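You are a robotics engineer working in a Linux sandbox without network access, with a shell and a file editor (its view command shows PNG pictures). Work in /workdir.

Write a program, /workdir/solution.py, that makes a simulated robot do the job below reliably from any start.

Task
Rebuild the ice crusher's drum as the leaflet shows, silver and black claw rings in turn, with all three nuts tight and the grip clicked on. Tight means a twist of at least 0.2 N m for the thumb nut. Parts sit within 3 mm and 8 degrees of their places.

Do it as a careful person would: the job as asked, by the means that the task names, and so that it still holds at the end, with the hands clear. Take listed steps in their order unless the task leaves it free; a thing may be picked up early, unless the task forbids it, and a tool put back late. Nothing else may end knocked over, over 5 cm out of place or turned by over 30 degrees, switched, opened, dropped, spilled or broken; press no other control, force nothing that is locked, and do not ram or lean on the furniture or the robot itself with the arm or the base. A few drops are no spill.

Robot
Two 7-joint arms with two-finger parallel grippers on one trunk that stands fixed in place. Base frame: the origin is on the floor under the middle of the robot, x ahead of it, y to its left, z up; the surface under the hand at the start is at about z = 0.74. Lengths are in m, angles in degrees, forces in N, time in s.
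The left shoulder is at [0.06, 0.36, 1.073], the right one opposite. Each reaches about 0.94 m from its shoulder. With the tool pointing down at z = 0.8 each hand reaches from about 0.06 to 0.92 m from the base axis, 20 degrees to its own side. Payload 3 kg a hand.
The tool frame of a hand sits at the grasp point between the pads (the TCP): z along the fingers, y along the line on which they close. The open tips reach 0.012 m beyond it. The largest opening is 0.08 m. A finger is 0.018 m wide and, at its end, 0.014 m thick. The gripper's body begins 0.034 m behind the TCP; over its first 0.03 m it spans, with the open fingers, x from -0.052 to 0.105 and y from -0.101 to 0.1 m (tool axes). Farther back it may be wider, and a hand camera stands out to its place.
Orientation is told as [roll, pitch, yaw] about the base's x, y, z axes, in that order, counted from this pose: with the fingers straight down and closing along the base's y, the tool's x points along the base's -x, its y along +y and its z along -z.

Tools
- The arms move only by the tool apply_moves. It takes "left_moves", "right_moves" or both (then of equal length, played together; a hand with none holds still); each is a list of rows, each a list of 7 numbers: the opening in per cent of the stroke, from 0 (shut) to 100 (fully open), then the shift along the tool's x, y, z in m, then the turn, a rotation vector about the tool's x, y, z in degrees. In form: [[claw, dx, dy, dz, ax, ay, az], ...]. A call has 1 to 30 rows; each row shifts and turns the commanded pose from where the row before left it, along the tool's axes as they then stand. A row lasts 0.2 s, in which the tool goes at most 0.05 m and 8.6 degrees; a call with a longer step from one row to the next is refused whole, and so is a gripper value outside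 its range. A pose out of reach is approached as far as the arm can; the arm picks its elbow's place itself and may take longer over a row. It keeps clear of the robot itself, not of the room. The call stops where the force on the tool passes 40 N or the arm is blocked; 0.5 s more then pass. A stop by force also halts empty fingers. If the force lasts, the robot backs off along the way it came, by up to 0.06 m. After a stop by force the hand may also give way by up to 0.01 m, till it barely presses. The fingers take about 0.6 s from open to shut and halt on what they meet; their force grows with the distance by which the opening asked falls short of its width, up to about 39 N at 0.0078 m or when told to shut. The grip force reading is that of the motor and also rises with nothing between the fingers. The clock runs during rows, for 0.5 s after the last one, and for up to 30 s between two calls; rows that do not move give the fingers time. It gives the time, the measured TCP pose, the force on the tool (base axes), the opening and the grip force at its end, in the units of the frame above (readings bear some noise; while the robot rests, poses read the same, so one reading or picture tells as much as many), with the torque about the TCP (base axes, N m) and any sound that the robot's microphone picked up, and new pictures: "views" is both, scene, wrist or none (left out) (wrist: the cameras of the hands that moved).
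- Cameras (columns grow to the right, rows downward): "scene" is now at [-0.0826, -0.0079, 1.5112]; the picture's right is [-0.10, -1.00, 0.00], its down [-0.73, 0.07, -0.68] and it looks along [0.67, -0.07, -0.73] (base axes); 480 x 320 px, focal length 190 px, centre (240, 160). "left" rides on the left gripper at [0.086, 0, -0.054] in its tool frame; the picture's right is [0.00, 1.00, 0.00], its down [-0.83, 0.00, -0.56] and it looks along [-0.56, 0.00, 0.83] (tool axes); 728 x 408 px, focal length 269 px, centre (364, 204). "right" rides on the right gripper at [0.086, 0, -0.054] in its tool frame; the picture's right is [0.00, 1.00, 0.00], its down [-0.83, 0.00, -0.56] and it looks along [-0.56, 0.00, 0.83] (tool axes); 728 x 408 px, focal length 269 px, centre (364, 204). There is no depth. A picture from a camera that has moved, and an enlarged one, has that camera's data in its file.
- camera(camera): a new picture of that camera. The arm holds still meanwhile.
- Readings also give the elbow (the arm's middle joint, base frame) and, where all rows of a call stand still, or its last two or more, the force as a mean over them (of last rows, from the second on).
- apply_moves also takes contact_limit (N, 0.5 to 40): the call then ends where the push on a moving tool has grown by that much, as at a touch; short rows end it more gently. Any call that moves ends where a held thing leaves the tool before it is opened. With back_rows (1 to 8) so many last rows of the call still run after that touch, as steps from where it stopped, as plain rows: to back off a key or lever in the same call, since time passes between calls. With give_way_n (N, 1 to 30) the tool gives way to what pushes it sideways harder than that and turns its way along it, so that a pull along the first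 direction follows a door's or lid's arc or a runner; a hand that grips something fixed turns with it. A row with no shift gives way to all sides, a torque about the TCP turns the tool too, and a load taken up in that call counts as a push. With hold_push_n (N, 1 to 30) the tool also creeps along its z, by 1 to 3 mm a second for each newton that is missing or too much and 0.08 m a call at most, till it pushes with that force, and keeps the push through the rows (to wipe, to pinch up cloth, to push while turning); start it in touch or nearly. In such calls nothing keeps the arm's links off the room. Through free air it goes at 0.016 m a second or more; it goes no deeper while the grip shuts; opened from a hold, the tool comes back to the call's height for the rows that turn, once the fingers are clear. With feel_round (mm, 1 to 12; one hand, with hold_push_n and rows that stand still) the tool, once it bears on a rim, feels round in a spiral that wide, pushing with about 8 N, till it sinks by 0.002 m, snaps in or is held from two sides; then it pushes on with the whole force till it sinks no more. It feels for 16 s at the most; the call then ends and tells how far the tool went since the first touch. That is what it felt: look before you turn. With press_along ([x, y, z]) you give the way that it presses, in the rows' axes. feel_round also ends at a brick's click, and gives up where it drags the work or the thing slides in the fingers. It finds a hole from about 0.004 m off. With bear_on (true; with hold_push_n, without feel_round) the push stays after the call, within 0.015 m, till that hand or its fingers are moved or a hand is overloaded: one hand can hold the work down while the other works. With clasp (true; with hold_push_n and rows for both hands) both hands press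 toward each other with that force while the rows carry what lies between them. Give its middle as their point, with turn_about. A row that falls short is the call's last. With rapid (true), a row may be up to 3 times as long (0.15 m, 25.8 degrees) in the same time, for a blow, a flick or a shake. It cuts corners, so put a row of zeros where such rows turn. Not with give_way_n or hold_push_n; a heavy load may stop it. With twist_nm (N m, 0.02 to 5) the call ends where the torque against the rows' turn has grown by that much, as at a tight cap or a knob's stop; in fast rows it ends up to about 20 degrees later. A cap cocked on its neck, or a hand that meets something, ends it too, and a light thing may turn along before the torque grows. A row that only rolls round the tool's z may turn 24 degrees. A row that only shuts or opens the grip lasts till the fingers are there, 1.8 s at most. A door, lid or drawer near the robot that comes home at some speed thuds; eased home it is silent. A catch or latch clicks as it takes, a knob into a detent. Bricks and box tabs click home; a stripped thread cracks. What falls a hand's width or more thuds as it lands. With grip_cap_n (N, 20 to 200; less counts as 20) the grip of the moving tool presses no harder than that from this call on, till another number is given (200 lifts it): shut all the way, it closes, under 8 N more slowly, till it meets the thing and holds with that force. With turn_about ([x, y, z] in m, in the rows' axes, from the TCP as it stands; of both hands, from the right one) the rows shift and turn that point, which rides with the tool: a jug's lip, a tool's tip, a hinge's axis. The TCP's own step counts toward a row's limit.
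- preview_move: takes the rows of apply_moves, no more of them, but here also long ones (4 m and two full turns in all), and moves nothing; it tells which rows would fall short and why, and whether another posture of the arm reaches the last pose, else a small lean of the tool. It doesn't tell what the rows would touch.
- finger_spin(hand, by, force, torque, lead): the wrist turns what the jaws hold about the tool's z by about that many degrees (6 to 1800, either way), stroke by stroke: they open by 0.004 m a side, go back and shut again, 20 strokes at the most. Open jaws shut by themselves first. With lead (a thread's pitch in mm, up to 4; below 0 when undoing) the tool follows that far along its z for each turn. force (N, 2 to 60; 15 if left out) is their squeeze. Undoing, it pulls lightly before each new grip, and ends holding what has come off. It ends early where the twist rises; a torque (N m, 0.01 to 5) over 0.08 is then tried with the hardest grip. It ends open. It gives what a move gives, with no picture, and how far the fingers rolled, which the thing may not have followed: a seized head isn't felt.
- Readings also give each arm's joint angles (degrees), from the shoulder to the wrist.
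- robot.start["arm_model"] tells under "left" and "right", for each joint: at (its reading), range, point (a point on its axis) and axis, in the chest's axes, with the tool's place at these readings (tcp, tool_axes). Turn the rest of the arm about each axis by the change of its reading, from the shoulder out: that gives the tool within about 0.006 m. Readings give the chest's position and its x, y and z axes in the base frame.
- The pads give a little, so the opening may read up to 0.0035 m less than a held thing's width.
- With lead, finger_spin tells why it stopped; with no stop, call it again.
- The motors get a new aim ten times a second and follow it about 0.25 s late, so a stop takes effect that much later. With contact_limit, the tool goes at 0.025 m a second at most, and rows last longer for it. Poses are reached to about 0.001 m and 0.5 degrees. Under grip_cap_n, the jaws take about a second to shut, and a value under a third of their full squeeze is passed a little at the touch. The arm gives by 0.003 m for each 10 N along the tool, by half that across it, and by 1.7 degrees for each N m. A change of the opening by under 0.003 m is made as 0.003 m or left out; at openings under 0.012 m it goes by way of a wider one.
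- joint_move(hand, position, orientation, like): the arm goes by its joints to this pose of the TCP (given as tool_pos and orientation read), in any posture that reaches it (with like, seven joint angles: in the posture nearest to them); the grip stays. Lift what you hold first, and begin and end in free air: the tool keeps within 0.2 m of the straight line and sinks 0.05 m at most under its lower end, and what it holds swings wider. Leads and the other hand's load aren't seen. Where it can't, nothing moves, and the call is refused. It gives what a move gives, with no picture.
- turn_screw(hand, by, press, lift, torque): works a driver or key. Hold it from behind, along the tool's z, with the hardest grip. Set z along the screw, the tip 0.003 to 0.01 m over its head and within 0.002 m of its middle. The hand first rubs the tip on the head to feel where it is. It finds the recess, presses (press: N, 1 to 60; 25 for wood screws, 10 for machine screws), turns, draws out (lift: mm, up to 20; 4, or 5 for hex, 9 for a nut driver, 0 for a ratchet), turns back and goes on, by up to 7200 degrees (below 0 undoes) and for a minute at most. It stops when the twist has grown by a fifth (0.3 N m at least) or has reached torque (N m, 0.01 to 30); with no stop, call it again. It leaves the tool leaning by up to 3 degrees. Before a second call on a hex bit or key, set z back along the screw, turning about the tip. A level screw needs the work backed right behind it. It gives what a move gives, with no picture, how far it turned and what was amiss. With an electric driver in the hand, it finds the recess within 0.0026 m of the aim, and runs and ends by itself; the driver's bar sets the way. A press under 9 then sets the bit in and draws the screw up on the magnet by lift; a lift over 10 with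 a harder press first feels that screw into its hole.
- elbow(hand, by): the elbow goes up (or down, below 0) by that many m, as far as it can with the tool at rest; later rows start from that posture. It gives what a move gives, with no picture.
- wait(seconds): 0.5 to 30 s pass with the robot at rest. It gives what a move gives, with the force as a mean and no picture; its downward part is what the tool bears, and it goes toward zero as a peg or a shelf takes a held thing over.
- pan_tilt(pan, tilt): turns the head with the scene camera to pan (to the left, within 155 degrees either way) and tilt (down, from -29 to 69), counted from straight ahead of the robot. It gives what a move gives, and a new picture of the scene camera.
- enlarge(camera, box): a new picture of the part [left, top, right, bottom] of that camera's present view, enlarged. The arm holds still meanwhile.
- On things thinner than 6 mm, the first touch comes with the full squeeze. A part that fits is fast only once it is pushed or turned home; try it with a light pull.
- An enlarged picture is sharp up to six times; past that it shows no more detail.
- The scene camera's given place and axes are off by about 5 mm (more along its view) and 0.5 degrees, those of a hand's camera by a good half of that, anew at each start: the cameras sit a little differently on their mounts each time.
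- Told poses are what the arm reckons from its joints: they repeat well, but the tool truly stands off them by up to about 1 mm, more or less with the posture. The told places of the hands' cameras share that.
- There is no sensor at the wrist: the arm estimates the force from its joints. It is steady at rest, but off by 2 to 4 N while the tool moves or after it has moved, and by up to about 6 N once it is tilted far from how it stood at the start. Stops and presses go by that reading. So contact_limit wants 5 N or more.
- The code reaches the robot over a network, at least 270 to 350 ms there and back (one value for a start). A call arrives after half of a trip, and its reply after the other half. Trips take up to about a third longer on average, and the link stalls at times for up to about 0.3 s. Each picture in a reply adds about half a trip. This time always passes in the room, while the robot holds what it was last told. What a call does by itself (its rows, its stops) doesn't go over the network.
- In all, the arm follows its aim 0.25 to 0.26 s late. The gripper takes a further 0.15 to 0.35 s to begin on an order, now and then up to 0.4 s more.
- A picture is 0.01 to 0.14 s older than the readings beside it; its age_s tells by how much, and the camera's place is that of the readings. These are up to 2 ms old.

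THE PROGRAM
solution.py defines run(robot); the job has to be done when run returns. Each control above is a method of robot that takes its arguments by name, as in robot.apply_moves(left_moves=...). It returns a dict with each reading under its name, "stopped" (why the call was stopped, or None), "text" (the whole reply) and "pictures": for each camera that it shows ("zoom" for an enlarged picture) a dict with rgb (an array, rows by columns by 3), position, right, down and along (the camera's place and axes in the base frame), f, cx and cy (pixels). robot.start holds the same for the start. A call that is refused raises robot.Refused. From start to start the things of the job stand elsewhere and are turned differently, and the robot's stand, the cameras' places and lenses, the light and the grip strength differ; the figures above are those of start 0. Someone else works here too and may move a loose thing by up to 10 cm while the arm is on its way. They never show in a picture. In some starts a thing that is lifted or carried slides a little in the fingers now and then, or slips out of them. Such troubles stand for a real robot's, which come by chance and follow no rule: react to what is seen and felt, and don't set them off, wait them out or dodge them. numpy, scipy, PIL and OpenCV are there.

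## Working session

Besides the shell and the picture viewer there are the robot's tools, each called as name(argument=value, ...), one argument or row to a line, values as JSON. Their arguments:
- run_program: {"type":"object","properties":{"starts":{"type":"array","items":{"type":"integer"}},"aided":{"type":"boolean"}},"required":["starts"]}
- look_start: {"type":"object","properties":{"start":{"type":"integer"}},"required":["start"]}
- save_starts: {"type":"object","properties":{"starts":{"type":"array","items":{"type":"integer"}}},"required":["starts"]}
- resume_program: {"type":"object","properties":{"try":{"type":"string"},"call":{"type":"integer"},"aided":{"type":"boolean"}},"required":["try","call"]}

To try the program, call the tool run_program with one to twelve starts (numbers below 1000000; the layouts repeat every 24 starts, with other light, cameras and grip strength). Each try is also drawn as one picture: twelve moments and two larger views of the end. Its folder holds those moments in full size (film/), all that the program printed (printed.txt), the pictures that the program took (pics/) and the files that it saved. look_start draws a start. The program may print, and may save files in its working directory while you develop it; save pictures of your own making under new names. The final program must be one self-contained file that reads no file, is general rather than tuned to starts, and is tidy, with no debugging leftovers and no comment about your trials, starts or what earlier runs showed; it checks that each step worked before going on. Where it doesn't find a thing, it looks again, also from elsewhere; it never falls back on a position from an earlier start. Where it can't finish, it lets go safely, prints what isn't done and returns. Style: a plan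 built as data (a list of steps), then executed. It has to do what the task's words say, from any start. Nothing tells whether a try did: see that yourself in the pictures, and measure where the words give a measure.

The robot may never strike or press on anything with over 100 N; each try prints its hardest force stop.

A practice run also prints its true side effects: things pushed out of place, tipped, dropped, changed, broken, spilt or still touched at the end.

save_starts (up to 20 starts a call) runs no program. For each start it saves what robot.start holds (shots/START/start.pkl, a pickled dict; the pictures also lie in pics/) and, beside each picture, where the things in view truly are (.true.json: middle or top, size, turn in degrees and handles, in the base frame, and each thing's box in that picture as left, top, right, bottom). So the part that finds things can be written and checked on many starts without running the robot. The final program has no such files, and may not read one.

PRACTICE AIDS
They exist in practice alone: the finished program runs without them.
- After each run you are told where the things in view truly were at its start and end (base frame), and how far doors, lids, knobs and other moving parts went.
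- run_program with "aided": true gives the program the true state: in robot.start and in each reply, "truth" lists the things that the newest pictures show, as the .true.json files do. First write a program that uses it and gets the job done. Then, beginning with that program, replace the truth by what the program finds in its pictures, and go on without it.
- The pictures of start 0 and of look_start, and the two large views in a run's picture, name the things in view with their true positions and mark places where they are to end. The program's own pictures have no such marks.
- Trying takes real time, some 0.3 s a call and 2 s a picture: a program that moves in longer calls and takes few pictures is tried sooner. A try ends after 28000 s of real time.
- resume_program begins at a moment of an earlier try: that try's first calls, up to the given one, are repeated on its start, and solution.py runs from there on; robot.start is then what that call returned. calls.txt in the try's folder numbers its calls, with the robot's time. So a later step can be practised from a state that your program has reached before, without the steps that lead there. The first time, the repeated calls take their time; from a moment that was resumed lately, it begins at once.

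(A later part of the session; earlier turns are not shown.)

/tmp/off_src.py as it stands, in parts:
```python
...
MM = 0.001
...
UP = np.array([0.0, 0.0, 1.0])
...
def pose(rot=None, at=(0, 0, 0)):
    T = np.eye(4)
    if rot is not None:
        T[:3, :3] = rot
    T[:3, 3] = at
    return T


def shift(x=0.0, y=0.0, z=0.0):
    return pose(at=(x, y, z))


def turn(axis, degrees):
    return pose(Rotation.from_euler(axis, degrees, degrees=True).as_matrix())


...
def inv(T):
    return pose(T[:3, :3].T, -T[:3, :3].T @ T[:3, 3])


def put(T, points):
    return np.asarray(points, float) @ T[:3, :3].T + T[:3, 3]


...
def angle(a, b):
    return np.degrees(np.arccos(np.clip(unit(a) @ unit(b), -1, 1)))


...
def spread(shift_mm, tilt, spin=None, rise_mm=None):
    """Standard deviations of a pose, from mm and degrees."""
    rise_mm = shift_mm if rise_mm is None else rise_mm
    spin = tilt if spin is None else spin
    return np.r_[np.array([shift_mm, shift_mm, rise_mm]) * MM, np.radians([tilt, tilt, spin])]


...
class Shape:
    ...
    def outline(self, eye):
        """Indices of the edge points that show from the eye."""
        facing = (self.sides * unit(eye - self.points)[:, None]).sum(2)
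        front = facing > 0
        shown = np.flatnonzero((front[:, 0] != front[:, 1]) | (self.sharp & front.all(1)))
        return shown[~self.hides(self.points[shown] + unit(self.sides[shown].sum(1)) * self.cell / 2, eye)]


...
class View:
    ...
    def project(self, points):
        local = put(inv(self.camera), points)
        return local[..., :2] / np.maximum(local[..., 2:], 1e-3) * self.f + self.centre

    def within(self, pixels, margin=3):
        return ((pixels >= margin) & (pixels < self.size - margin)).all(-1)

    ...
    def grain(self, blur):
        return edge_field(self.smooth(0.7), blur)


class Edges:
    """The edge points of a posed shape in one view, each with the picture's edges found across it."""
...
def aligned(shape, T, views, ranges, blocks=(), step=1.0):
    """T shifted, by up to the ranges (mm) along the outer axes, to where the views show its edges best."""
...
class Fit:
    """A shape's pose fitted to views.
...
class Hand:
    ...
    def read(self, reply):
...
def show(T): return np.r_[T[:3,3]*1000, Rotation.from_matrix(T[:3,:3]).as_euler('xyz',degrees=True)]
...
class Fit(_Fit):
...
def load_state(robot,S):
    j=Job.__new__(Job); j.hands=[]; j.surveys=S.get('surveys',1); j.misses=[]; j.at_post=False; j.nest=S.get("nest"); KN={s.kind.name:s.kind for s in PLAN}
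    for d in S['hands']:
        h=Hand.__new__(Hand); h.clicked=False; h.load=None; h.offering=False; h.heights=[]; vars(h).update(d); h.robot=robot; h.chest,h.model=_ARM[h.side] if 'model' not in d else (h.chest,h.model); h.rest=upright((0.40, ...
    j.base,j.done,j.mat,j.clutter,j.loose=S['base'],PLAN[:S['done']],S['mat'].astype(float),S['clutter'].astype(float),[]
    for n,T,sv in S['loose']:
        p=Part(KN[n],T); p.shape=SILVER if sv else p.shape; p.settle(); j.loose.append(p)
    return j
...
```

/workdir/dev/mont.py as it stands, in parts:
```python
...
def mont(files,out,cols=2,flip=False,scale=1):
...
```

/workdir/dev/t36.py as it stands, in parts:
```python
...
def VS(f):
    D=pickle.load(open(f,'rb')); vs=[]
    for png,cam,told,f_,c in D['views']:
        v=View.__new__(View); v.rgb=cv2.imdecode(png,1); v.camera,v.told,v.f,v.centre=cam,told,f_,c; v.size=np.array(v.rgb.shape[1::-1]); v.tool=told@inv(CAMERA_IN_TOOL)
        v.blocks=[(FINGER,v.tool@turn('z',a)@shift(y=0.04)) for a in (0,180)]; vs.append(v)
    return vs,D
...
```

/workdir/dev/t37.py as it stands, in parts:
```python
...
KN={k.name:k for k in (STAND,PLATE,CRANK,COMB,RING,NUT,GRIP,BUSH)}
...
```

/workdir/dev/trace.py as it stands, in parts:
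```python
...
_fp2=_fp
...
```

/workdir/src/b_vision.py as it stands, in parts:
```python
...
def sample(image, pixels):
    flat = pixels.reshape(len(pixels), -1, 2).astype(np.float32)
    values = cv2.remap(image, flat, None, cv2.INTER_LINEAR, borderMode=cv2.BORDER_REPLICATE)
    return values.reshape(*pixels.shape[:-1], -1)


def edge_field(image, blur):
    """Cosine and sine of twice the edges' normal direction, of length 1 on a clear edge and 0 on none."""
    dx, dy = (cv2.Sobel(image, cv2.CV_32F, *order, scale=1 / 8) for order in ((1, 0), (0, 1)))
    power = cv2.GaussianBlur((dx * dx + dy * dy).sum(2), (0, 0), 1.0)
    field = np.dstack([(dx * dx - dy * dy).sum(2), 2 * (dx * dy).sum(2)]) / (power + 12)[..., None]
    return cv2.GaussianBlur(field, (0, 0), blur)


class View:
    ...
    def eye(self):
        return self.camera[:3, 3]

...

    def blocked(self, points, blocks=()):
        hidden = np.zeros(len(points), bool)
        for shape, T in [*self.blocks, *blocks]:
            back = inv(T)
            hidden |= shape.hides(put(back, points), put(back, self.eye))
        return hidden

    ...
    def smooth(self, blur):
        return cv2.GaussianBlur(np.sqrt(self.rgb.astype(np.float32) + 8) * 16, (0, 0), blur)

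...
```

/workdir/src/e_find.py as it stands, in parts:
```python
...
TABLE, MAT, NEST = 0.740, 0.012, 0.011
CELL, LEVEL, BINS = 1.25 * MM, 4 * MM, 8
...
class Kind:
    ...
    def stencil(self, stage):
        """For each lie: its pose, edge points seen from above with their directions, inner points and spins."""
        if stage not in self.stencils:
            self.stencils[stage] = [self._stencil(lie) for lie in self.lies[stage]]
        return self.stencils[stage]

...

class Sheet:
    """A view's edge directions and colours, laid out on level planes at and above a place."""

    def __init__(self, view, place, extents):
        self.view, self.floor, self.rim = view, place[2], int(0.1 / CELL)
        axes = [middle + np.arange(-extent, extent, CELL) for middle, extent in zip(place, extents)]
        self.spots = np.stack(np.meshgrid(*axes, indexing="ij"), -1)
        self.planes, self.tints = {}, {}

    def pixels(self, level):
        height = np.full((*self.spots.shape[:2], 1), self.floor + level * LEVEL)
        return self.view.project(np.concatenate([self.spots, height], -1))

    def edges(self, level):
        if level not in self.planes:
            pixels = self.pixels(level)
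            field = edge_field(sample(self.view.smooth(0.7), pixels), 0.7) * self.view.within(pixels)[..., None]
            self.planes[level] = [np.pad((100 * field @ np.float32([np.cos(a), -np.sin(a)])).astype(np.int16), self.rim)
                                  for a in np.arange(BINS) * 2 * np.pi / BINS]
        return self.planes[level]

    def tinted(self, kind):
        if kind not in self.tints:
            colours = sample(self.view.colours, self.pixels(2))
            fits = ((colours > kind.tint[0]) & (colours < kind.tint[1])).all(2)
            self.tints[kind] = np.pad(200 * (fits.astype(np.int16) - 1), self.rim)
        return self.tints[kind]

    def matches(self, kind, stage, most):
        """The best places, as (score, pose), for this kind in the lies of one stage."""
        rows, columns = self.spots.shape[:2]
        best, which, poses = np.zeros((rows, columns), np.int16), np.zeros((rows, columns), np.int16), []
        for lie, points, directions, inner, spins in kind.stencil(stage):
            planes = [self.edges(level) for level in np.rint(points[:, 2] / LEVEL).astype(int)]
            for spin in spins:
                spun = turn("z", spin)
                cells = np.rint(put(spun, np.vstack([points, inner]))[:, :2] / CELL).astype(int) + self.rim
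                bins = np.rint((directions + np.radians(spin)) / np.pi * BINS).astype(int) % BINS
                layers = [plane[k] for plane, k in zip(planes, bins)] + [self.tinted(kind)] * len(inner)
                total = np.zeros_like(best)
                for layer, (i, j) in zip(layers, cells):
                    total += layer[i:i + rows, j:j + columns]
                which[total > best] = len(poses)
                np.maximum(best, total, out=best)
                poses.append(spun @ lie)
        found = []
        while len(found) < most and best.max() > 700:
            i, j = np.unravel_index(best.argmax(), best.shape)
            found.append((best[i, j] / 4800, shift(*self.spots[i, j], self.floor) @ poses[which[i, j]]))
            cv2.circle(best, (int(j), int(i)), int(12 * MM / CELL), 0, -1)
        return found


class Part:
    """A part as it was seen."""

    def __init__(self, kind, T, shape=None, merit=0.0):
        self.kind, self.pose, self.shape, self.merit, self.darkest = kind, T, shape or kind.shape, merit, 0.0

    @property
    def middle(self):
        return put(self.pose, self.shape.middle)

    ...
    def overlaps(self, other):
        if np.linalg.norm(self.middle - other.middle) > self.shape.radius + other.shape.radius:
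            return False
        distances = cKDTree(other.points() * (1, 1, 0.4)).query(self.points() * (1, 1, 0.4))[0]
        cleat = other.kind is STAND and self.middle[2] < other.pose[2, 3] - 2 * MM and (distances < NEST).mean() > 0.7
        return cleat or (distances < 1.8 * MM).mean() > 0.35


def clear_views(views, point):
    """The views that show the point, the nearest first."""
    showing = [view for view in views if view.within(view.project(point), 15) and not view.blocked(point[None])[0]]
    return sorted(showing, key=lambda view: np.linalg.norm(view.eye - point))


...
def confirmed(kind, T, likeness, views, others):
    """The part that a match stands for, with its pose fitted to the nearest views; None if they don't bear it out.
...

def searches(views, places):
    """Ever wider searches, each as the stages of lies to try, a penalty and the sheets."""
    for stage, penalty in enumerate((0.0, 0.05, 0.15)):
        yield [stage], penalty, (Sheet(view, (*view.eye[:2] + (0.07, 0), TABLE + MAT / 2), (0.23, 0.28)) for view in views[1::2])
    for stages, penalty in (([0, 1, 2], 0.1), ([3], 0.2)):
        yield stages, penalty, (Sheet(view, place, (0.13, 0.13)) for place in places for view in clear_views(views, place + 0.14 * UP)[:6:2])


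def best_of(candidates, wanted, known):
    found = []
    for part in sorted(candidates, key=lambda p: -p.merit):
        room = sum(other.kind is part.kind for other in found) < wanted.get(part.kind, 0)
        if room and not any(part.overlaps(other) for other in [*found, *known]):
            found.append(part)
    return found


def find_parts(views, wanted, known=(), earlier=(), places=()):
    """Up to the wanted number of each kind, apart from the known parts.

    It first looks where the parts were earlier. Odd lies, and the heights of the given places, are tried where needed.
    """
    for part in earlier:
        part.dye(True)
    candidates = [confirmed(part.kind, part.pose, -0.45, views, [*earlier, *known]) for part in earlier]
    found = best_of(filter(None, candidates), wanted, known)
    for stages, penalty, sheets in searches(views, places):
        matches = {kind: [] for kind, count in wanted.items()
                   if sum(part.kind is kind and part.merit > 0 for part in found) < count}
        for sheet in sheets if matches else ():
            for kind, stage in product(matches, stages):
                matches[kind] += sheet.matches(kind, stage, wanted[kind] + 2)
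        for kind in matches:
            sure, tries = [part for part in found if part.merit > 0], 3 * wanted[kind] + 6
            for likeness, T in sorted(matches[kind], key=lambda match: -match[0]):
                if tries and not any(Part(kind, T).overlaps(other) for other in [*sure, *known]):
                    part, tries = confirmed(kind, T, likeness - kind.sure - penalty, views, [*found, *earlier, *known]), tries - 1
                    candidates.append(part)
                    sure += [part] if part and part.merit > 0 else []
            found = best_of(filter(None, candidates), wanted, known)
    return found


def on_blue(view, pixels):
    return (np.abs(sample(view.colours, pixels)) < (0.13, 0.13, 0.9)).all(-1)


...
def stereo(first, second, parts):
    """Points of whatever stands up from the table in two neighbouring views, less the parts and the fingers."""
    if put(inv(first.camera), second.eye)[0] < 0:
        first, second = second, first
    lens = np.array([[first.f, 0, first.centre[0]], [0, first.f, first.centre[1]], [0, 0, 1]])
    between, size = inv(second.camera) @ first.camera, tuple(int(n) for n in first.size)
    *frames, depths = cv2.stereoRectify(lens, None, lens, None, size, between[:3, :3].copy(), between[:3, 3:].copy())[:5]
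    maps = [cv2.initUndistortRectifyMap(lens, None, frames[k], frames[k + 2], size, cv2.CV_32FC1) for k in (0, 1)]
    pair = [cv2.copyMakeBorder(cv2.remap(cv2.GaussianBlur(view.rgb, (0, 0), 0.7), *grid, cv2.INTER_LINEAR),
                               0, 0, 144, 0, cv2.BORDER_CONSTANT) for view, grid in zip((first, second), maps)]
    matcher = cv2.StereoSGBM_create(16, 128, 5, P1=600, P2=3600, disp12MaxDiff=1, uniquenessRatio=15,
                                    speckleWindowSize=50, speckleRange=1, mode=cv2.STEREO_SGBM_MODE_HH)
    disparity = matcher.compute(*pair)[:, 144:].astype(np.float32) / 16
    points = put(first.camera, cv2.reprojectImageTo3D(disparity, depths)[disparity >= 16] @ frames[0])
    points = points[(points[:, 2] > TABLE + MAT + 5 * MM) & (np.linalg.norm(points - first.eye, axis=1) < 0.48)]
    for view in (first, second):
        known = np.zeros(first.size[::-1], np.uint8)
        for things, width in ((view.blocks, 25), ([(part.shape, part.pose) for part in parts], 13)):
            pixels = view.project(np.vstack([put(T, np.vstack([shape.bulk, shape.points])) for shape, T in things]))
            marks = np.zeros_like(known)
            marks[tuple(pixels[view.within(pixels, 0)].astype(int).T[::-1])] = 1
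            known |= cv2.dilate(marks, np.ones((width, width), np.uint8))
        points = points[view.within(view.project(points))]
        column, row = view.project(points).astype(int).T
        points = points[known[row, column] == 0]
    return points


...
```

```bash
cd /workdir && cat dev/trace.py dev/mk.sh dev/rs.sh dev/e3.py dev/e11.py dev/p.sh dev/off.py dev/t36.py dev/t37.py dev/t38.py
```

```text
# ---- tracing (dev only)
_log=[]; _Fit=Fit; _fits=[]
class Fit(_Fit):
    def __init__(s,*a,**k):
        super().__init__(*a,**k); _fits.append(s); del _fits[:-120]
def _now(job): return max(h.reply['time_s'] for h in job.hands)
def _wrap(cls,name,after):
    f=getattr(cls,name)
    def g(self,*a,**k):
        del _fits[:]
        try: r=f(self,*a,**k)
        except Trouble as t:
            if name in ('inspect','in_hand'): after(self,None,*a,**k)
            raise
        after(self,r,*a,**k); return r
    setattr(cls,name,g)
def _best(T=None):
    c=[f for f in _fits if T is not None and np.allclose(f.pose,T)]
    return c[-1] if c else max(_fits,key=lambda f:f.score)
def _snapfit(n,f): snap(n,f.views[0],[(f.shape,f.pose)])
def _ins(j,r,hand,part,*a):
    f=_best(part.pose); _snapfit('inspect',f); print('  inspect %.2f'%f.score,show(f.pose),'shade %.2f'%part.shade(f.views[0]) if part.kind is RING else '')
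_held=[None]
def _inh(j,r,hand,*a):
    f=_best(); _snapfit('inhand',f); print('  inhand %.2f'%f.score,show(inv(f.views[0].tool)@f.pose@inv(_held[0])),'w %.1f'%(hand.width*1000))
_ih=Bench.in_hand
def _ih2(j,hand,*a): _held[0]=hand.load.pose; return _ih(j,hand,*a)
Bench.in_hand=_ih2
def _fb(j,r,step,hand,*a):
    for sh in (BASE,CRANK.shape):
        c=[f for f in _fits if f.shape is sh]
        if c: f=max(c,key=lambda f:f.score); _snapfit('base',f); print('  base %.2f'%f.score,show(f.pose))
def _ck(j,r,step,hand,seat,*a):
    f=_best(r); _snapfit('check',f); print('  check %.2f'%f.score,show(inv(seat)@f.pose))
def _po(j,r,step,hand,*a): print('  on post at %.1f'%((step.seat[2,3]+(inv(r)@hand.carried)[2,3])*1000))
def _sd(j,r,hand): print('%.0fs set down'%_now(j),r.kind.name,show(r.pose),'tool',show(hand.pose@DOWN))
def _hb(j,r): print('%.0fs holds base'%_now(j),show(r.carried),r.force)
def _rn(j,r,*a): print('%.0fs renested'%_now(j),show(j.base))
def _pa(j,r,step,*a):
    pass
def tell(j,c):
    part,hand,g=c[:3]; T=c.tool; sp,ln=spin_and_lean(T)
    return ' '.join(map(str,(hand.side,c.onward,'at',np.round(T[:3,3]*1000),'spin %.0f'%sp,np.round(ln[:2]),'in part',np.round(g.tool[:3,3]*1000),'lean',g.lean,'skew',c.skew,'w %.0f open %.0f'%(g.width*1000,c.opening*1000),'crowd %.1f'%crowding(T,c.opening,j.hazards(part)),'' if c.push is None else np.round(c.push*1000))))
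def _ch(j,r,step,*a,**k): print('%.0fs %s:'%(_now(j),step.name),tell(j,r) if r else 'NO CHOICE')
def _sv(j,r,*a,**k):
    print('survey %.0fs'%_now(j),show(j.base),' '.join('%s%s:%d'%(p.kind.name[:4],'S' if p.shape is SILVER else '',p.merit*100) for p in j.loose))
    im=np.full((640,1200,3),255,np.uint8); px=lambda p:(int((0.6-p[1])*1000),int((1.0-p[0])*1000))
    for p in j.mat: cv2.circle(im,px(p),1,(255,230,210),-1)
    for p in j.clutter[np.argsort(j.clutter[:,2])]: cv2.circle(im,px(p),3,cv2.applyColorMap(np.uint8([[min(255,(p[2]-0.74)*1500)]]),cv2.COLORMAP_TURBO)[0,0].tolist(),-1)
    for q in j.loose+j.built():
        for p in q.points(): cv2.circle(im,px(p),1,(150,150,150) if q.shape is SILVER else (0,0,0),-1)
    _n[0]+=1; cv2.imwrite('d%03d_map.jpg'%_n[0],im)
def _cal(h,r): f=_best(); _snapfit('pads',f); print('mount',h.side,show(h.mount),'%.2f'%f.score)
for n,a in (('inspect',_ins),('in_hand',_inh),('find_seat',_fb),('on_post',_ck),('put_on',_po),('set_down',_sd),('hold_base',_hb),('nestle',_rn),('choose',_ch),('survey',_sv)): _wrap(next(c for c in Job.__mro__ if n in vars(c)),n,a)
_wrap(Hand,'calibrate',_cal)
_calls=[0]; _read=Hand.read
def _rd(h,reply):
    _read(h,reply)
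    if reply.get('stopped') and 'fingers rolled' not in reply['text'] or 'thud' in reply['text'] or 'heard' in reply['text'] or 'crack' in reply['text']:
        print('   !',h.side[0],'%.0fs'%reply['time_s'],h.pose[:3,3]*1000,'F',h.force,'w %.1f'%(h.width*1000),re.sub(r'stopped in row.*changed by as much.*got','TOUCH',' '.join(extra(reply)))[:260])
    ey=h.sign*reply[h.side+'_elbow'][1]
    if ey>0.47 or 'leant' in reply['text']: print('   ! elbow',h.side[0],'%.0fs'%reply['time_s'],'%.3f'%ey,h.joints,'leant' in reply['text'])
    return reply
Hand.read=_rd
_fp=find_parts
def find_parts(views,*a,**k):
    _n[0]+=1; pickle.dump([(v.rgb,v.camera,v.told,v.f,v.centre) for v in views],open('d%03d_views.pkl'%_n[0],'wb')); return _fp(views,*a,**k)
_ARM={'left':(np.array([0,0,1.073]),dict(at=[5.48,-8.67,4.8,125.17,0.8,63.47,9.85],range=[[-164,164],[-99,99],[-164,164],[6,174],[-164,164],[-33,179],[-209,119]],point=[[0.06,0.36,0.0],[0.06,0.36,0.0],[0.0126,0.3646,0.3124],[0.0928,0.3499,0.3248],[0.4674,0.2836,0.2271],[0.4674,0.2836,0.2271],[0.5541,0.2685,0.1201]],axis=[[0,0,-1.0],[0.0955,0.9954,0],[0.1501,-0.0144,-0.9886],[0.1775,0.984,0.0126],[-0.8815,0.1533,0.4466],[0.1714,0.9852,0.0001],[-0.0001,-0.0001,1.0]],tcp=[0.5541,0.2685,0.0201],tool_axes=[[-1.0,0.0004,-0.0001],[0.0004,1.0,0.0001],[0.0001,0.0001,-1.0]])),
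'right':(np.array([0,0,1.073]),dict(at=[13.58,3.97,5.02,115.19,-0.39,60.83,18.78],range=[[-164,164],[-99,99],[-164,164],[6,174],[-164,164],[-33,179],[-209,119]],point=[[0.06,-0.36,0.0],[0.06,-0.36,0.0],[0.0813,-0.3549,0.3152],[0.1593,-0.3286,0.3096],[0.515,-0.2082,0.1946],[0.515,-0.2082,0.1946],[0.5984,-0.1799,0.0876]],axis=[[0,0,1.0],[-0.2348,0.972,0],[0.0673,0.0163,0.9976],[-0.3187,0.9478,0.0061],[0.8269,0.2812,-0.487],[-0.3219,0.9468,0.0001],[0.0003,0.0002,-1.0]],tcp=[0.5984,-0.1799,-0.0124],tool_axes=[[-1.0,0.0001,-0.0003],[0.0001,1.0,0.0002],[0.0003,0.0002,-1.0]]))}
def save_state(j,tag): pickle.dump(_state(j),open('state_%s.pkl'%tag,'wb'))
def _state(j):
    return dict(nest=j.nest,surveys=j.surveys,base=j.base,done=len(j.done),mat=j.mat.astype(np.float32),clutter=j.clutter.astype(np.float32),loose=[(p.kind.name,p.pose,p.shape is SILVER) for p in j.loose],
      hands=[{k:v for k,v in vars(h).items() if k not in('robot','reply','load')} for h in j.hands],t=_now(j))
def load_state(robot,S):
    j=Job.__new__(Job); j.hands=[]; j.surveys=S.get('surveys',1); j.misses=[]; j.at_post=False; j.nest=S.get("nest"); KN={s.kind.name:s.kind for s in PLAN}
    for d in S['hands']:
        h=Hand.__new__(Hand); h.clicked=False; h.load=None; h.offering=False; h.heights=[]; vars(h).update(d); h.robot=robot; h.chest,h.model=_ARM[h.side] if 'model' not in d else (h.chest,h.model); h.rest=upright((0.40, 0.42 * h.sign, 1.03)); h.reply={'time_s':S['t'],h.side+'_elbow':[0,0.36*h.sign,1.4]}; j.hands.append(h)
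    j.base,j.done,j.mat,j.clutter,j.loose=S['base'],PLAN[:S['done']],S['mat'].astype(float),S['clutter'].astype(float),[]
    for n,T,sv in S['loose']:
        p=Part(KN[n],T); p.shape=SILVER if sv else p.shape; p.settle(); j.loose.append(p)
    return j
_mv=Hand.move
def _move(h,*goals,**k):
    r=_mv(h,*goals,**k)
    if r=='it fell short': print('   ! short',h.side[0],'%.0fs'%h.reply['time_s'],show(h.pose@DOWN),'goal',show(goals[-1]@DOWN),h.joints,' '.join(extra(h.reply))[:400])
    return r
Hand.move=_move
_push=Hand.push
def _pu(h,n,*a,**k):
    z=h.pose[:3,3]*1000; _push(h,n,*a,**k); print('   push',n,k,z,'->',h.pose[:3,3]*1000,h.force,' '.join(extra(h.reply))[:200])
Hand.push=_pu
_spin=Hand.spin
def _sp(h,*a):
    r=_spin(h,*a); print('   spin %.0fs'%h.reply['time_s'],h.pose[:3,3]*1000,h.reply[h.side+'_torque'],' '.join(extra(h.reply))[:200]); return r
Hand.spin=_sp
_do=Job.do
def _d(j,step): _do(j,step); save_state(j,'%02d'%len(j.done))
Job.do=_d
_att=Job.attempt
def _a(j,*a,**k):
    try: _att(j,*a,**k)
    except Trouble: raise
    except Exception:
        import traceback; print(traceback.format_exc(limit=-4)); raise
Job.attempt=_a
import warnings; warnings.simplefilter('ignore')
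_truth=[]; _call=Hand.call
def _cl(h,control,**a):
    r=_call(h,control,**a)
    if control=='camera' and r.get('truth'): _truth.append(r['truth'])
    return r
Hand.call=_cl
_fp2=_fp
def find_parts(views,wanted,known=()):
    _n[0]+=1
    pickle.dump(dict(views=[(cv2.imencode('.png',v.rgb)[1],v.camera,v.told,v.f,v.centre) for v in views],truth=_truth[-len(views):],wanted={k.name:n for k,n in wanted.items()},
        state=_state(_job[0])),open('d%03d_views.pkl'%_n[0],'wb'))
    return _fp2(views,wanted,known)
_job=[None]; _srv=Bench.survey
def _srv2(j,*a,**k): _job[0]=j; return _srv(j,*a,**k)
Bench.survey=_srv2
#!/bin/bash
# dev build: sources + tracing + experiment; optional 2nd arg = state pickle to embed as STATE
cd /workdir; cat src/a_geom.py src/b_vision.py src/c_parts.py src/d_hand.py src/e_find.py src/f_grasp.py src/g_job.py dev/dbg.py dev/trace.py > solution.py
if [ -n "$2" ]; then python3 -c "
import base64,zlib,sys
print('import base64,zlib\nSTATE=pickle.loads(zlib.decompress(base64.b64decode(%r)))'%base64.b64encode(zlib.compress(open('$2','rb').read())))" >> solution.py; fi
cat dev/$1 >> solution.py; python3 -c "import solution"
#!/bin/bash
# rs.sh exp.py RUN TAG : build for a resume and tell the call number
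cd /workdir; d=$(ls -d runs/$(printf %03d $2)_start${4:-*} | head -1); dev/mk.sh $1 $d/state_$3.pkl
python3 - <<P
import pickle
t=pickle.load(open('$d/state_$3.pkl','rb'))['t']
L=[l.split() for l in open('$d/calls.txt') if l[0].isdigit()]
k=min(range(len(L)),key=lambda i:abs(float(L[i][1])-t))
while k+1<len(L) and L[k+1][3] in('enlarge','camera'): k+=1
print('$d',t,L[k])
P
def run(robot):
    job=load_state(robot,STATE)
    try:
        for step in PLAN[len(job.done):]: job.do(step)
    except Trouble as t: print('STOPPED',t)
    job.let_go()
# stress test: drop parts on the way to the post, survey, take them again
def run(robot):
    job=Job(robot); job.calibrate(); job.persist("making room",job.make_room); save_state(job,'00')
    rng=np.random.default_rng(int(robot.start['left_tool_pos'][1]*1e4)%1000)
    dropped=[]
    def drop(step,part):
        job.misses=[]
        try:
            hand=job.pick(step,part)
            tool=job.seated(step,hand,hand.load.pose,hand.pose); goal=shift(z=HOVER-step.seat[2,3]-step.shape.low[2])@tool
            job.park(job.other(hand)); u=rng.uniform()
            if hand.offering or u<0.45: job.go(hand,goal); hand.move(shift(*rng.normal(size=2)*0.02)@hand.aim)
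            else:
                P=hand.path(job.route(hand,goal),0.02,8); hand.sweep(P[min(len(P)-1,int(rng.uniform(0.1,0.6)*len(P)))]) if u>0.8 else hand.sweep(raised(hand.aim))
            print('DROP',step.name,show(hand.carried)); hand.jaws(STROKE); hand.move(hand.aim,settle=5)
        except Trouble as t: print('TROUBLE',step.name,t)
        job.let_go()
    for rnd in range(6):
        if _now(job)>1150: break
        if rnd in (1,3):
            try:
                for step in PLAN[len(job.done):len(job.done)+2]: job.do(step)
            except Trouble as t: print('STOPPED',t)
        todo=PLAN[len(job.done):]
        stepof=lambda p: next(s for s in todo if s.shape is p.shape)
        pool=[p for p in job.loose if any(s.shape is p.shape for s in todo)]
        odd=sorted((p for p in pool if any(p is q for q in dropped)),key=lambda p:-(angle(p.pose[:3,2],UP)>8)-(np.linalg.norm(p.middle[:2]-job.base[:2,3])<0.11))[:2]
        rest=[p for p in pool if p not in odd]; w=np.array([3. if p.kind in(RING,COMB) else 2. for p in rest])
        for p in odd+[rest[i] for i in rng.choice(len(rest),4-len(odd),replace=False,p=w/w.sum())]:
            if p in job.loose:
                print('TAKE',p.kind.name,show(p.pose)); drop(stepof(p),p)
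        before=list(job.loose); job.survey()
        dropped=[p for p in job.loose if not any(q.kind is p.kind and apart(q.pose,p.pose)[0]<0.004 for q in before)]
        for p in dropped: print('  NEW',p.kind.name,show(p.pose),'%.2f'%p.merit)
        print('  COUNT',len(job.loose),'of',len(PLAN)-len(job.done)); save_state(job,'r%d'%rnd)
#!/bin/bash
# p.sh RUN START : compact print of a run's log
sed -e 's/stopped in row [0-9]* ([a-z]* hand): the force on the tool changed by as much as was asked; the commanded pose now lies on the row.s line, as far along as the tool got/TOUCH/' -e 's/  */ /g' /workdir/runs/$(printf %03d $1)_start$2/printed.txt | cut -c1-${3:-220}
import sys,glob
sys.path.insert(0,'/workdir/dev')
src=''.join(open(f'/workdir/{f}.py').read() for f in 'src/a_geom src/b_vision src/c_parts src/d_hand src/e_find src/f_grasp src/g_job dev/dbg dev/trace'.split())
open('/tmp/off_src.py','w').write(src); exec(compile(src,'/tmp/off_src.py','exec'))
from mont import mont
def JOB(run,tag,start='*'): return load_state(None,pickle.load(open(glob.glob(f'/workdir/runs/{run:03d}_start{start}/state_{tag}.pkl')[0],'rb')))
from off import *
def VS(f):
    D=pickle.load(open(f,'rb')); vs=[]
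    for png,cam,told,f_,c in D['views']:
        v=View.__new__(View); v.rgb=cv2.imdecode(png,1); v.camera,v.told,v.f,v.centre=cam,told,f_,c; v.size=np.array(v.rgb.shape[1::-1]); v.tool=told@inv(CAMERA_IN_TOOL)
        v.blocks=[(FINGER,v.tool@turn('z',a)@shift(y=0.04)) for a in (0,180)]; vs.append(v)
    return vs,D
if __name__=='__main__':
  ims=[]
  for s in (2,3,6,7):
    vs,D=VS(sorted(glob.glob(f'../runs/027_start{s}/*views.pkl'))[-1]); b=D['state']['base'][:3,3]
    for k in (3,4,12,14):
        v=vs[k]; c=v.project(b+(0,0,0.02)).astype(int); im=cv2.copyMakeBorder(v.rgb[...,::-1],200,200,200,200,0)[c[1]+200-75:c[1]+200+75,c[0]+200-100:c[0]+200+100]
        ims.append(im)
  mont(ims,'m.png',4,scale=2)
# finder on saved surveys: t37.py files...
from t36 import *
import off
G=vars(off)
KN={k.name:k for k in (STAND,PLATE,CRANK,COMB,RING,NUT,GRIP,BUSH)}
TN={'silver claw ring':RING,'black claw ring':RING,'comb piece':COMB,'top plate':PLATE,'brass bush':BUSH,'crank arm':CRANK,'thumb nut':NUT}
def truth(D):
    T={}
    for t in D['truth']:
        for o in t:
            if o['name'] in TN and 'centre' in o: T[(o['name'],*np.round(o['centre'],2))]=(TN[o['name']],np.array(o['centre']))
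    return list(T.values())
log=[]; _c=G['confirmed']; _b=G['best_lie']; last=[None]
def bl(*a): last[0]=_b(*a); return last[0]
def cf(kind,T,lk,*a):
    last[0]=None; r=_c(kind,T,lk,*a)
    if r: r.score=last[0].score; r.lk=lk
    log.append((kind,T,lk,r,last[0])); return r
G['confirmed']=cf; G['best_lie']=bl
def run(f,memory=True):
    vs,D=VS(f); S=D['state']; wanted={KN[n]:c for n,c in D['wanted'].items()}; known=[];earlier=[];places=[]
    if S['base'] is not None:
        j=load_state(None,S); earlier=j.loose if memory else []
        if j.done:
            known=j.built()
            for v in vs: v.blocks+=j.blocks()
        else: earlier=earlier+[Part(STAND,j.base)]
        top=max([0]+[s.seat[2,3]+0.008 for s in j.done])
        places=[put(j.base,(0.01,0,z)) for z in sorted({-0.014,0.0,top})]+[np.r_[p[:2],z] for p in S.get('lost',[]) for z in (0.75,0.765)]
    t=time.time(); del log[:]; found=G['_fp2'](vs,wanted,known,earlier,places); t=time.time()-t
    tr=[x for x in truth(D) if not any(np.linalg.norm(k.middle-x[1])<0.008 and k.kind is x[0] for k in known)]
    ok=lambda p:any(k is p.kind and np.linalg.norm(m-p.middle)<0.007 for k,m in tr)
    miss={(k.name,*np.round(m*1000)) for k,m in tr if not any(p.kind is k and np.linalg.norm(m-p.middle)<0.007 for p in found)}
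    print(f[8:],'%.0fs'%t,len(found),'of',sum(wanted.values()),'MISSED' if miss else '',*[(m[0],*map(int,m[1:])) for m in miss])
    for p in found:
        if p.merit<0.03 or (p.lk!=-0.45 and earlier and p.merit<0.15) or (not ok(p) and p.kind not in(NUT,GRIP,STAND)): print('   ','ok ' if ok(p) else '?? ',p.kind.name,np.round(p.middle*1000),'tilt %.0f score %.2f merit %.2f'%(angle(p.pose[:3,2],UP),p.score,p.merit),'mem' if p.lk==-0.45 else '')
    bad=[r for k,T,lk,r,ft in log if r and r.kind not in (NUT,GRIP,STAND) and not any(k is r.kind and np.linalg.norm(m-r.middle)<0.02 for k,m in truth(D))]
    if bad: b=max(bad,key=lambda r:r.merit); print('    best false',b.kind.name,np.round(b.middle*1000),'score %.2f merit %.2f'%(b.score,b.merit))
    return vs,found
if __name__=='__main__':
    for f in sys.argv[1:]: run(f)
# t38.py file kind x y : candidates near a place
from t37 import *
vs,found=run(sys.argv[1]); c=np.array(list(map(float,sys.argv[3:5])))/1000
for k,T,lk,r,ft in log:
    if k.name.startswith(sys.argv[2]) and np.linalg.norm(put(T,k.shape.middle)[:2]-c)<0.04: print('lk %.2f'%lk,show(T),'->',None if ft is None else ('%.2f'%ft.score,show(ft.pose)),r is not None)
print([(k.name,np.round(m*1000)) for k,m in truth(VS(sys.argv[1])[1]) if np.linalg.norm(m[:2]-c)<0.05],[p.kind.name for p in found])
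```

```bash
cd /workdir/dev && ls ../runs/027_start6/ | head -50; cat > t39.py <<'E'
# t39.py file x y z : crops of the nearest views round a point
from t36 import *
vs,D=VS(sys.argv[1]); c=np.array(list(map(float,sys.argv[2:5])))/1000
ims=[]
for v in sorted([v for v in vs if v.within(v.project(c),5)],key=lambda v:np.linalg.norm(v.eye-c))[:8]:
    p=v.project(c).astype(int); im=cv2.copyMakeBorder(v.rgb[...,::-1],200,200,200,200,0)[p[1]+200-55:p[1]+200+55,p[0]+200-65:p[0]+200+65]
    ims.append(cv2.resize(im,None,fx=3,fy=3,interpolation=cv2.INTER_CUBIC))
mont(ims,'m.png',4,scale=1)
for t in D['truth']:
    for o in t:
        if 'centre' in o and np.linalg.norm(np.array(o['centre'])-c)<0.02: print({k:v for k,v in o.items() if k not in('box',)}); break
    else: continue
    break
E
python3 t39.py $(ls ../runs/027_start6/*views.pkl | tail -1) 644 -15 766
```

```text
calls.txt
d001_pads.jpg
d002_pads.jpg
d003_views.pkl
d004_map.jpg
d005_inspect.jpg
d006_inspect.jpg
d007_inspect.jpg
d008_inspect.jpg
d009_views.pkl
d010_map.jpg
d011_inspect.jpg
d012_inhand.jpg
d013_base.jpg
d014_check.jpg
d015_inspect.jpg
d016_inhand.jpg
d017_base.jpg
d018_inhand.jpg
d019_check.jpg
d020_base.jpg
d021_check.jpg
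d022_base.jpg
d023_check.jpg
d024_base.jpg
d025_check.jpg
d026_base.jpg
d027_check.jpg
d028_inspect.jpg
d029_inhand.jpg
d030_base.jpg
d031_inhand.jpg
d032_inhand.jpg
d033_base.jpg
d034_inhand.jpg
d035_check.jpg
d036_base.jpg
d037_check.jpg
d038_inspect.jpg
d039_inhand.jpg
d040_base.jpg
d041_inhand.jpg
d042_check.jpg
d043_base.jpg
d044_check.jpg
d045_inspect.jpg
d046_inhand.jpg
d047_base.jpg
d048_inhand.jpg
d049_check.jpg
{'name': 'comb piece', 'centre': [0.644, -0.015, 0.766], 'size': [0.04, 0.075, 0.014], 'yaw': 39.0, 'tilt': 148, 'foot_top_z': [0.74, 0.791]}
```

View /workdir/dev/m.png

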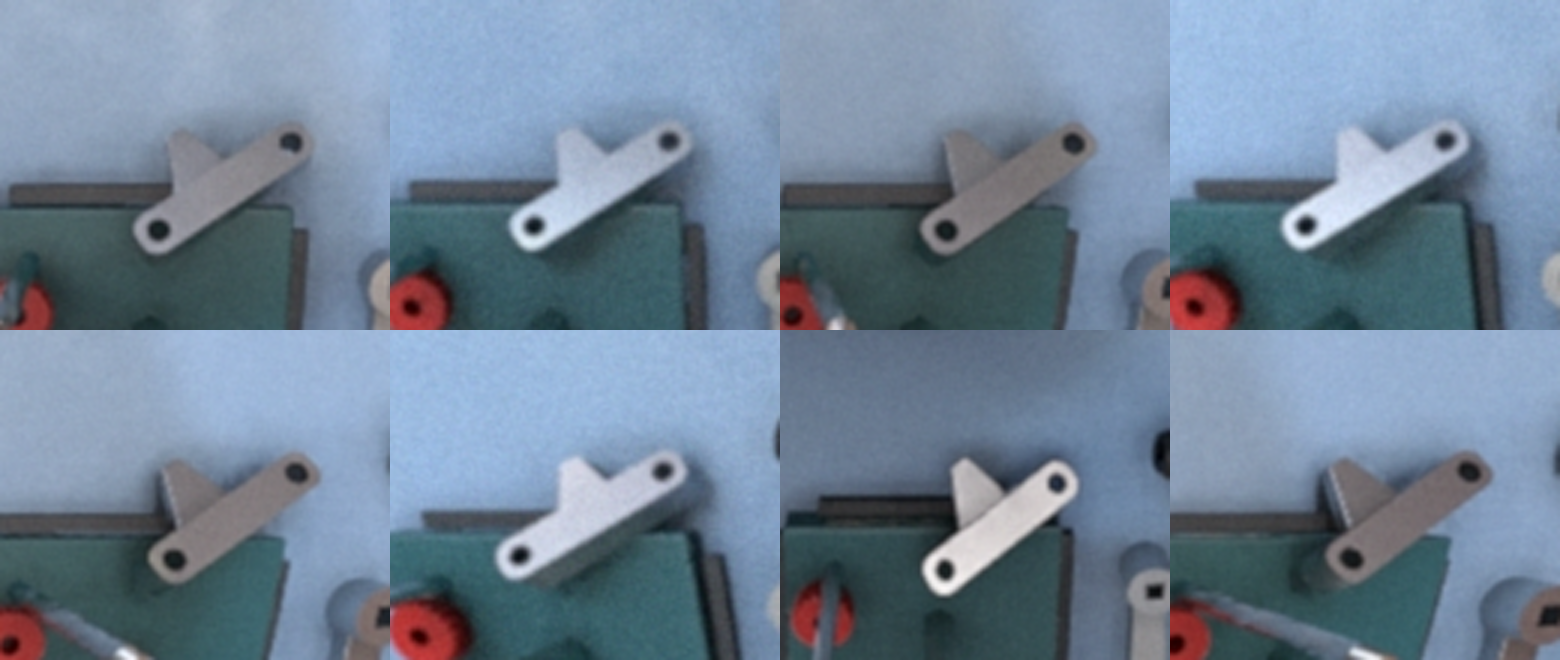

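```bash
cd /workdir && python3 - <<'E'
import re
s=open('src/e_find.py').read()
a=s.index('class Sheet:'); b=s.index('class Part:')
s=s[:a]+'''class Sheet:
    """A view's edge directions and colours on level planes at and above a place, less the edges of the given parts."""

    def __init__(self, view, place, extents, parts):
        self.view, self.floor, self.rim = view, place[2], int(0.1 / CELL)
        axes = [middle + np.arange(-extent, extent, CELL) for middle, extent in zip(place, extents)]
        self.spots = np.stack(np.meshgrid(*axes, indexing="ij"), -1)
        self.planes, self.tints = {}, {}
        outlines = [put(part.pose, part.shape.points[part.shape.outline(put(inv(part.pose), view.eye))]) for part in parts]
        self.unexplained = 1 - view.covered(np.vstack([np.zeros((0, 3)), *outlines]), 3)

    def pixels(self, level):
        height = np.full((*self.spots.shape[:2], 1), self.floor + level * LEVEL)
        return self.view.project(np.concatenate([self.spots, height], -1))

    def edges(self, level):
        if level not in self.planes:
            pixels = self.pixels(level)
            field = edge_field(sample(self.view.smooth(0.7), pixels), 0.7) * self.view.within(pixels)[..., None]
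            field *= sample(self.unexplained, pixels)
            self.planes[level] = [np.pad((100 * field @ np.float32([np.cos(a), -np.sin(a)])).astype(np.int16), self.rim)
                                  for a in np.arange(BINS) * 2 * np.pi / BINS]
        return self.planes[level]

    def tinted(self, kind):
        if kind not in self.tints:
            colours = sample(self.view.colours, self.pixels(2))
            fits = ((colours > kind.tint[0]) & (colours < kind.tint[1])).all(2)
            self.tints[kind] = np.pad(200 * (fits.astype(np.int16) - 1), self.rim)
        return self.tints[kind]

    def matches(self, kind, stage, most):
        """The best places, as (score, pose), for this kind in each lie of one stage."""
        rows, columns = self.spots.shape[:2]
        for lie, points, directions, inner, spins in kind.stencil(stage):
            planes = [self.edges(level) for level in np.rint(points[:, 2] / LEVEL).astype(int)]
            best, best_spin = np.zeros((rows, columns), np.int16), np.zeros((rows, columns))
            for spin in spins:
                cells = np.rint(put(turn("z", spin), np.vstack([points, inner]))[:, :2] / CELL).astype(int) + self.rim
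                bins = np.rint((directions + np.radians(spin)) / np.pi * BINS).astype(int) % BINS
                layers = [plane[k] for plane, k in zip(planes, bins)] + [self.tinted(kind)] * len(inner)
                total = np.zeros_like(best)
                for layer, (i, j) in zip(layers, cells):
                    total += layer[i:i + rows, j:j + columns]
                best_spin[total > best] = spin
                np.maximum(best, total, out=best)
            for _ in range(most):
                i, j = np.unravel_index(best.argmax(), best.shape)
                if best[i, j] > 700:
                    yield best[i, j] / 4800, shift(*self.spots[i, j], self.floor) @ turn("z", best_spin[i, j]) @ lie
                cv2.circle(best, (int(j), int(i)), int(12 * MM / CELL), 0, -1)


'''+s[b:]
a=s.index('def searches('); b=s.index('def best_of(')
s=s[:a]+'''def searches(views, places):
    """Ever wider searches, each as the stages of lies to try, a penalty, and the views with where to look in them."""
    all_over = [(view, (*view.eye[:2] + (0.07, 0), TABLE + MAT / 2), (0.23, 0.28)) for view in views[1::2]]
    near_by = [(view, place, (0.13, 0.13)) for place in places for view in clear_views(views, place + 0.14 * UP)[:6:2]]
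    return [([0], 0.0, all_over), ([1], 0.05, all_over), ([2], 0.15, all_over), ([0, 1, 2], 0.1, near_by), ([3], 0.2, near_by)]


'''+s[b:]
a=s.index('    for stages, penalty, sheets in searches'); b=s.index('def on_blue(')
s=s[:a]+'''    for stages, penalty, regions in searches(views, places):
        sure = [part for part in found if part.merit > 0]
        lacking = {kind: count - sum(part.kind is kind for part in sure) for kind, count in wanted.items()}
        matches = {kind: [] for kind in wanted if lacking[kind]}
        for region in regions if matches else ():
            sheet = Sheet(*region, [*sure, *known])
            for kind, stage in product(matches, stages):
                matches[kind] += sheet.matches(kind, stage, lacking[kind] + 2)
        for kind in matches:
            tries = 3 * lacking[kind] + 6 * (1 + max(stages))
            for likeness, T in sorted(matches[kind], key=lambda match: -match[0]):
                if tries and lacking[kind] and not any(Part(kind, T).overlaps(other) for other in [*sure, *known]):
                    part, tries = confirmed(kind, T, likeness - kind.sure - penalty, views, [*found, *earlier, *known]), tries - 1
                    candidates.append(part)
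                    found = best_of(filter(None, candidates), wanted, known)
                    sure = [part for part in found if part.merit > 0]
    return found


'''+s[b:]
s=s.replace('''        known = np.zeros(first.size[::-1], np.uint8)
        for things, width in ((view.blocks, 25), ([(part.shape, part.pose) for part in parts], 13)):
            pixels = view.project(np.vstack([put(T, np.vstack([shape.bulk, shape.points])) for shape, T in things]))
            marks = np.zeros_like(known)
            marks[tuple(pixels[view.within(pixels, 0)].astype(int).T[::-1])] = 1
            known |= cv2.dilate(marks, np.ones((width, width), np.uint8))
''','''        known = sum(view.covered(np.vstack([put(T, np.vstack([shape.bulk, shape.points])) for shape, T in things]), width)
                    for things, width in ((view.blocks, 25), ([(part.shape, part.pose) for part in parts], 13)))
''')
open('src/e_find.py','w').write(s)
s=open('src/b_vision.py').read()
s=s.replace('''    def blocked(self, points''','''    def covered(self, points, width):
        """A picture that is 1 in a square of this width round each of the points, and else 0."""
        pixels, marks = self.project(points), np.zeros(self.size[::-1], np.float32)
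        marks[tuple(np.rint(pixels[self.within(pixels, 1)]).astype(int).T[::-1])] = 1
        return cv2.dilate(marks, np.ones((width, width), np.uint8))

    def blocked(self, points''')
open('src/b_vision.py','w').write(s)
s=open('dev/trace.py').read()
s=s.replace("def find_parts(views,wanted,known=()):","def find_parts(views,wanted,*a):").replace("return _fp2(views,wanted,known)","return _fp2(views,wanted,*a)")
s=s.replace("return dict(nest=j.nest,","return dict(lost=getattr(j,'lost',[]),nest=j.nest,").replace("j.misses=[]; j.at_post=False;","j.misses=[]; j.lost=S.get('lost',[]); j.at_post=False;")
open('dev/trace.py','w').write(s)
s=open('dev/e11.py').read()
s=s.replace("-(angle(p.pose[:3,2],UP)>8)-(np.linalg.norm(p.middle[:2]-job.base[:2,3])<0.11)","-int(angle(p.pose[:3,2],UP)>8)-int(np.linalg.norm(p.middle[:2]-job.base[:2,3])<0.11)")
open('dev/e11.py','w').write(s)
E
cd dev; ls ../runs/027_start*/*views.pkl; (python3 t37.py $(ls ../runs/027_start6/*views.pkl | tail -1) $(ls ../runs/027_start3/*views.pkl | tail -1) $(ls ../runs/027_start2/*views.pkl | tail -1) > /tmp/a.txt &  python3 t37.py $(ls ../runs/027_start1/*views.pkl | tail -1) $(ls ../runs/027_start7/*views.pkl | tail -1) $(ls ../runs/027_start10/*views.pkl | tail -1) > /tmp/b.txt; wait); cat /tmp/a.txt /tmp/b.txt
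```

```text
../runs/027_start1/d003_views.pkl
../runs/027_start1/d018_views.pkl
../runs/027_start10/d003_views.pkl
../runs/027_start10/d011_views.pkl
../runs/027_start2/d003_views.pkl
../runs/027_start2/d009_views.pkl
../runs/027_start3/d003_views.pkl
../runs/027_start3/d011_views.pkl
../runs/027_start6/d003_views.pkl
../runs/027_start6/d009_views.pkl
../runs/027_start7/d003_views.pkl
../runs/027_start7/d013_views.pkl
027_start6/d009_views.pkl 77s 20 of 20 
    ok  ring [527. 138. 759.] tilt 0 score 0.57 merit 0.08 
    ok  nut [698. -85. 775.] tilt 0 score 0.65 merit -0.14 
    ok  comb [642. -14. 769.] tilt 24 score 0.46 merit -0.40 
027_start3/d011_views.pkl 43s 20 of 20 
    ok  ring [646. 347. 759.] tilt 0 score 0.62 merit 0.15 
    ok  comb [ 777. -281.  759.] tilt 0 score 0.65 merit 0.07 
    ok  ring [642. -41. 762.] tilt 163 score 0.61 merit -0.00 
    ??  nut [816. -20. 766.] tilt 57 score 0.46 merit -0.61 
027_start2/d009_views.pkl 24s 20 of 20 
    ok  ring [670.  66. 771.] tilt 180 score 0.64 merit 0.13 
027_start1/d018_views.pkl 82s 20 of 20 
    ok  ring [720. 148. 761.] tilt 169 score 0.61 merit -0.00 
    ok  ring [731. 230. 768.] tilt 17 score 0.56 merit -0.02 
    ok  comb [ 593. -322.  760.] tilt 20 score 0.74 merit -0.03 
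    ok  ring [736. 107. 759.] tilt 180 score 0.51 merit -0.05 
027_start7/d013_views.pkl 70s 19 of 20 MISSED ('ring', 873, 222, 758)
    ok  comb [723. -78. 772.] tilt 180 score 0.75 merit 0.07 
027_start10/d011_views.pkl 61s 20 of 20 
    ok  comb [ 638. -183.  773.] tilt 20 score 0.73 merit -0.00 
    ok  comb [ 668. -160.  759.] tilt 0 score 0.66 merit -0.05 
```

```bash
cd /workdir/dev && cat > t40.py <<'E'
# t40.py file kind x y z : brute-force best pose
from t37 import *
vs,D=VS(sys.argv[1]); kind=next(k for n,k in KN.items() if n.startswith(sys.argv[2])); c=np.array(list(map(float,sys.argv[3:6])))/1000
j=load_state(None,D['state'])
sh=clear_views(vs,c); views=[sh[0],*sh[1:5][-2:]]; shape=kind.shape
R=Rotation.random(1500,random_state=1).as_matrix(); out=[]
def merit(T):
    m=0
    for v in views:
        e=Edges(shape,T,v,0,(),90); f=sample(v.grain(2.0),e.pixels[:,None]); nx,ny=e.normals.T[...,None]
        m+=(f[...,0]*(nx*nx-ny*ny)+f[...,1]*2*nx*ny).mean()
    return m
Ts=[pose(r,c)@shift(*-shape.middle) for r in R]; Ts.sort(key=lambda T:-merit(T))
for T in Ts[:100]:
    f=Fit(shape,aligned(shape,T,views,(6,6,8),step=1.2),views,spread(5,12),(4,3,2,1.2),most=200); out.append(f)
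out.sort(key=lambda f:-f.score)
for f in out[:6]: print('%.2f'%f.score,show(f.pose),np.round(put(f.pose,shape.middle)*1000),'tilt %.0f'%angle(f.pose[:3,2],UP))
ims=[]
for v in views:
    p=v.project(c).astype(int); im=cv2.resize(v.rgb[...,::-1],None,fx=5,fy=5,interpolation=cv2.INTER_CUBIC)
    e=Edges(shape,out[0].pose,v,0)
    for q in e.pixels: cv2.circle(im,tuple(((q+0.5)*5).astype(int).tolist()),1,(0,0,255),-1)
    ims.append(cv2.copyMakeBorder(im,400,400,400,400,0)[p[1]*5+400-220:p[1]*5+400+220,p[0]*5+400-250:p[0]*5+400+250])
mont(ims,'m.png',3,scale=1)
E
python3 t40.py ../runs/027_start6/d009_views.pkl comb 644 -15 766
```

```text
0.51 [649.11  -6.74 777.58 160.8  -25.29  38.94] [645. -13. 767.] tilt 149
0.50 [649.48  -7.08 777.8  163.94 -25.55  38.16] [645. -13. 767.] tilt 150
0.49 [648.74  -6.22 777.96 158.77 -25.23  39.41] [645. -13. 767.] tilt 147
0.42 [644.31  -5.6  780.87 146.42 -34.37  43.7 ] [643. -13. 770.] tilt 133
0.41 [648.47  -8.72 779.34 166.34 -32.11  37.12] [645. -14. 768.] tilt 145
0.40 [659.87  -9.96 762.45 -29.34 -22.72  37.82] [648. -15. 764.] tilt 36
```

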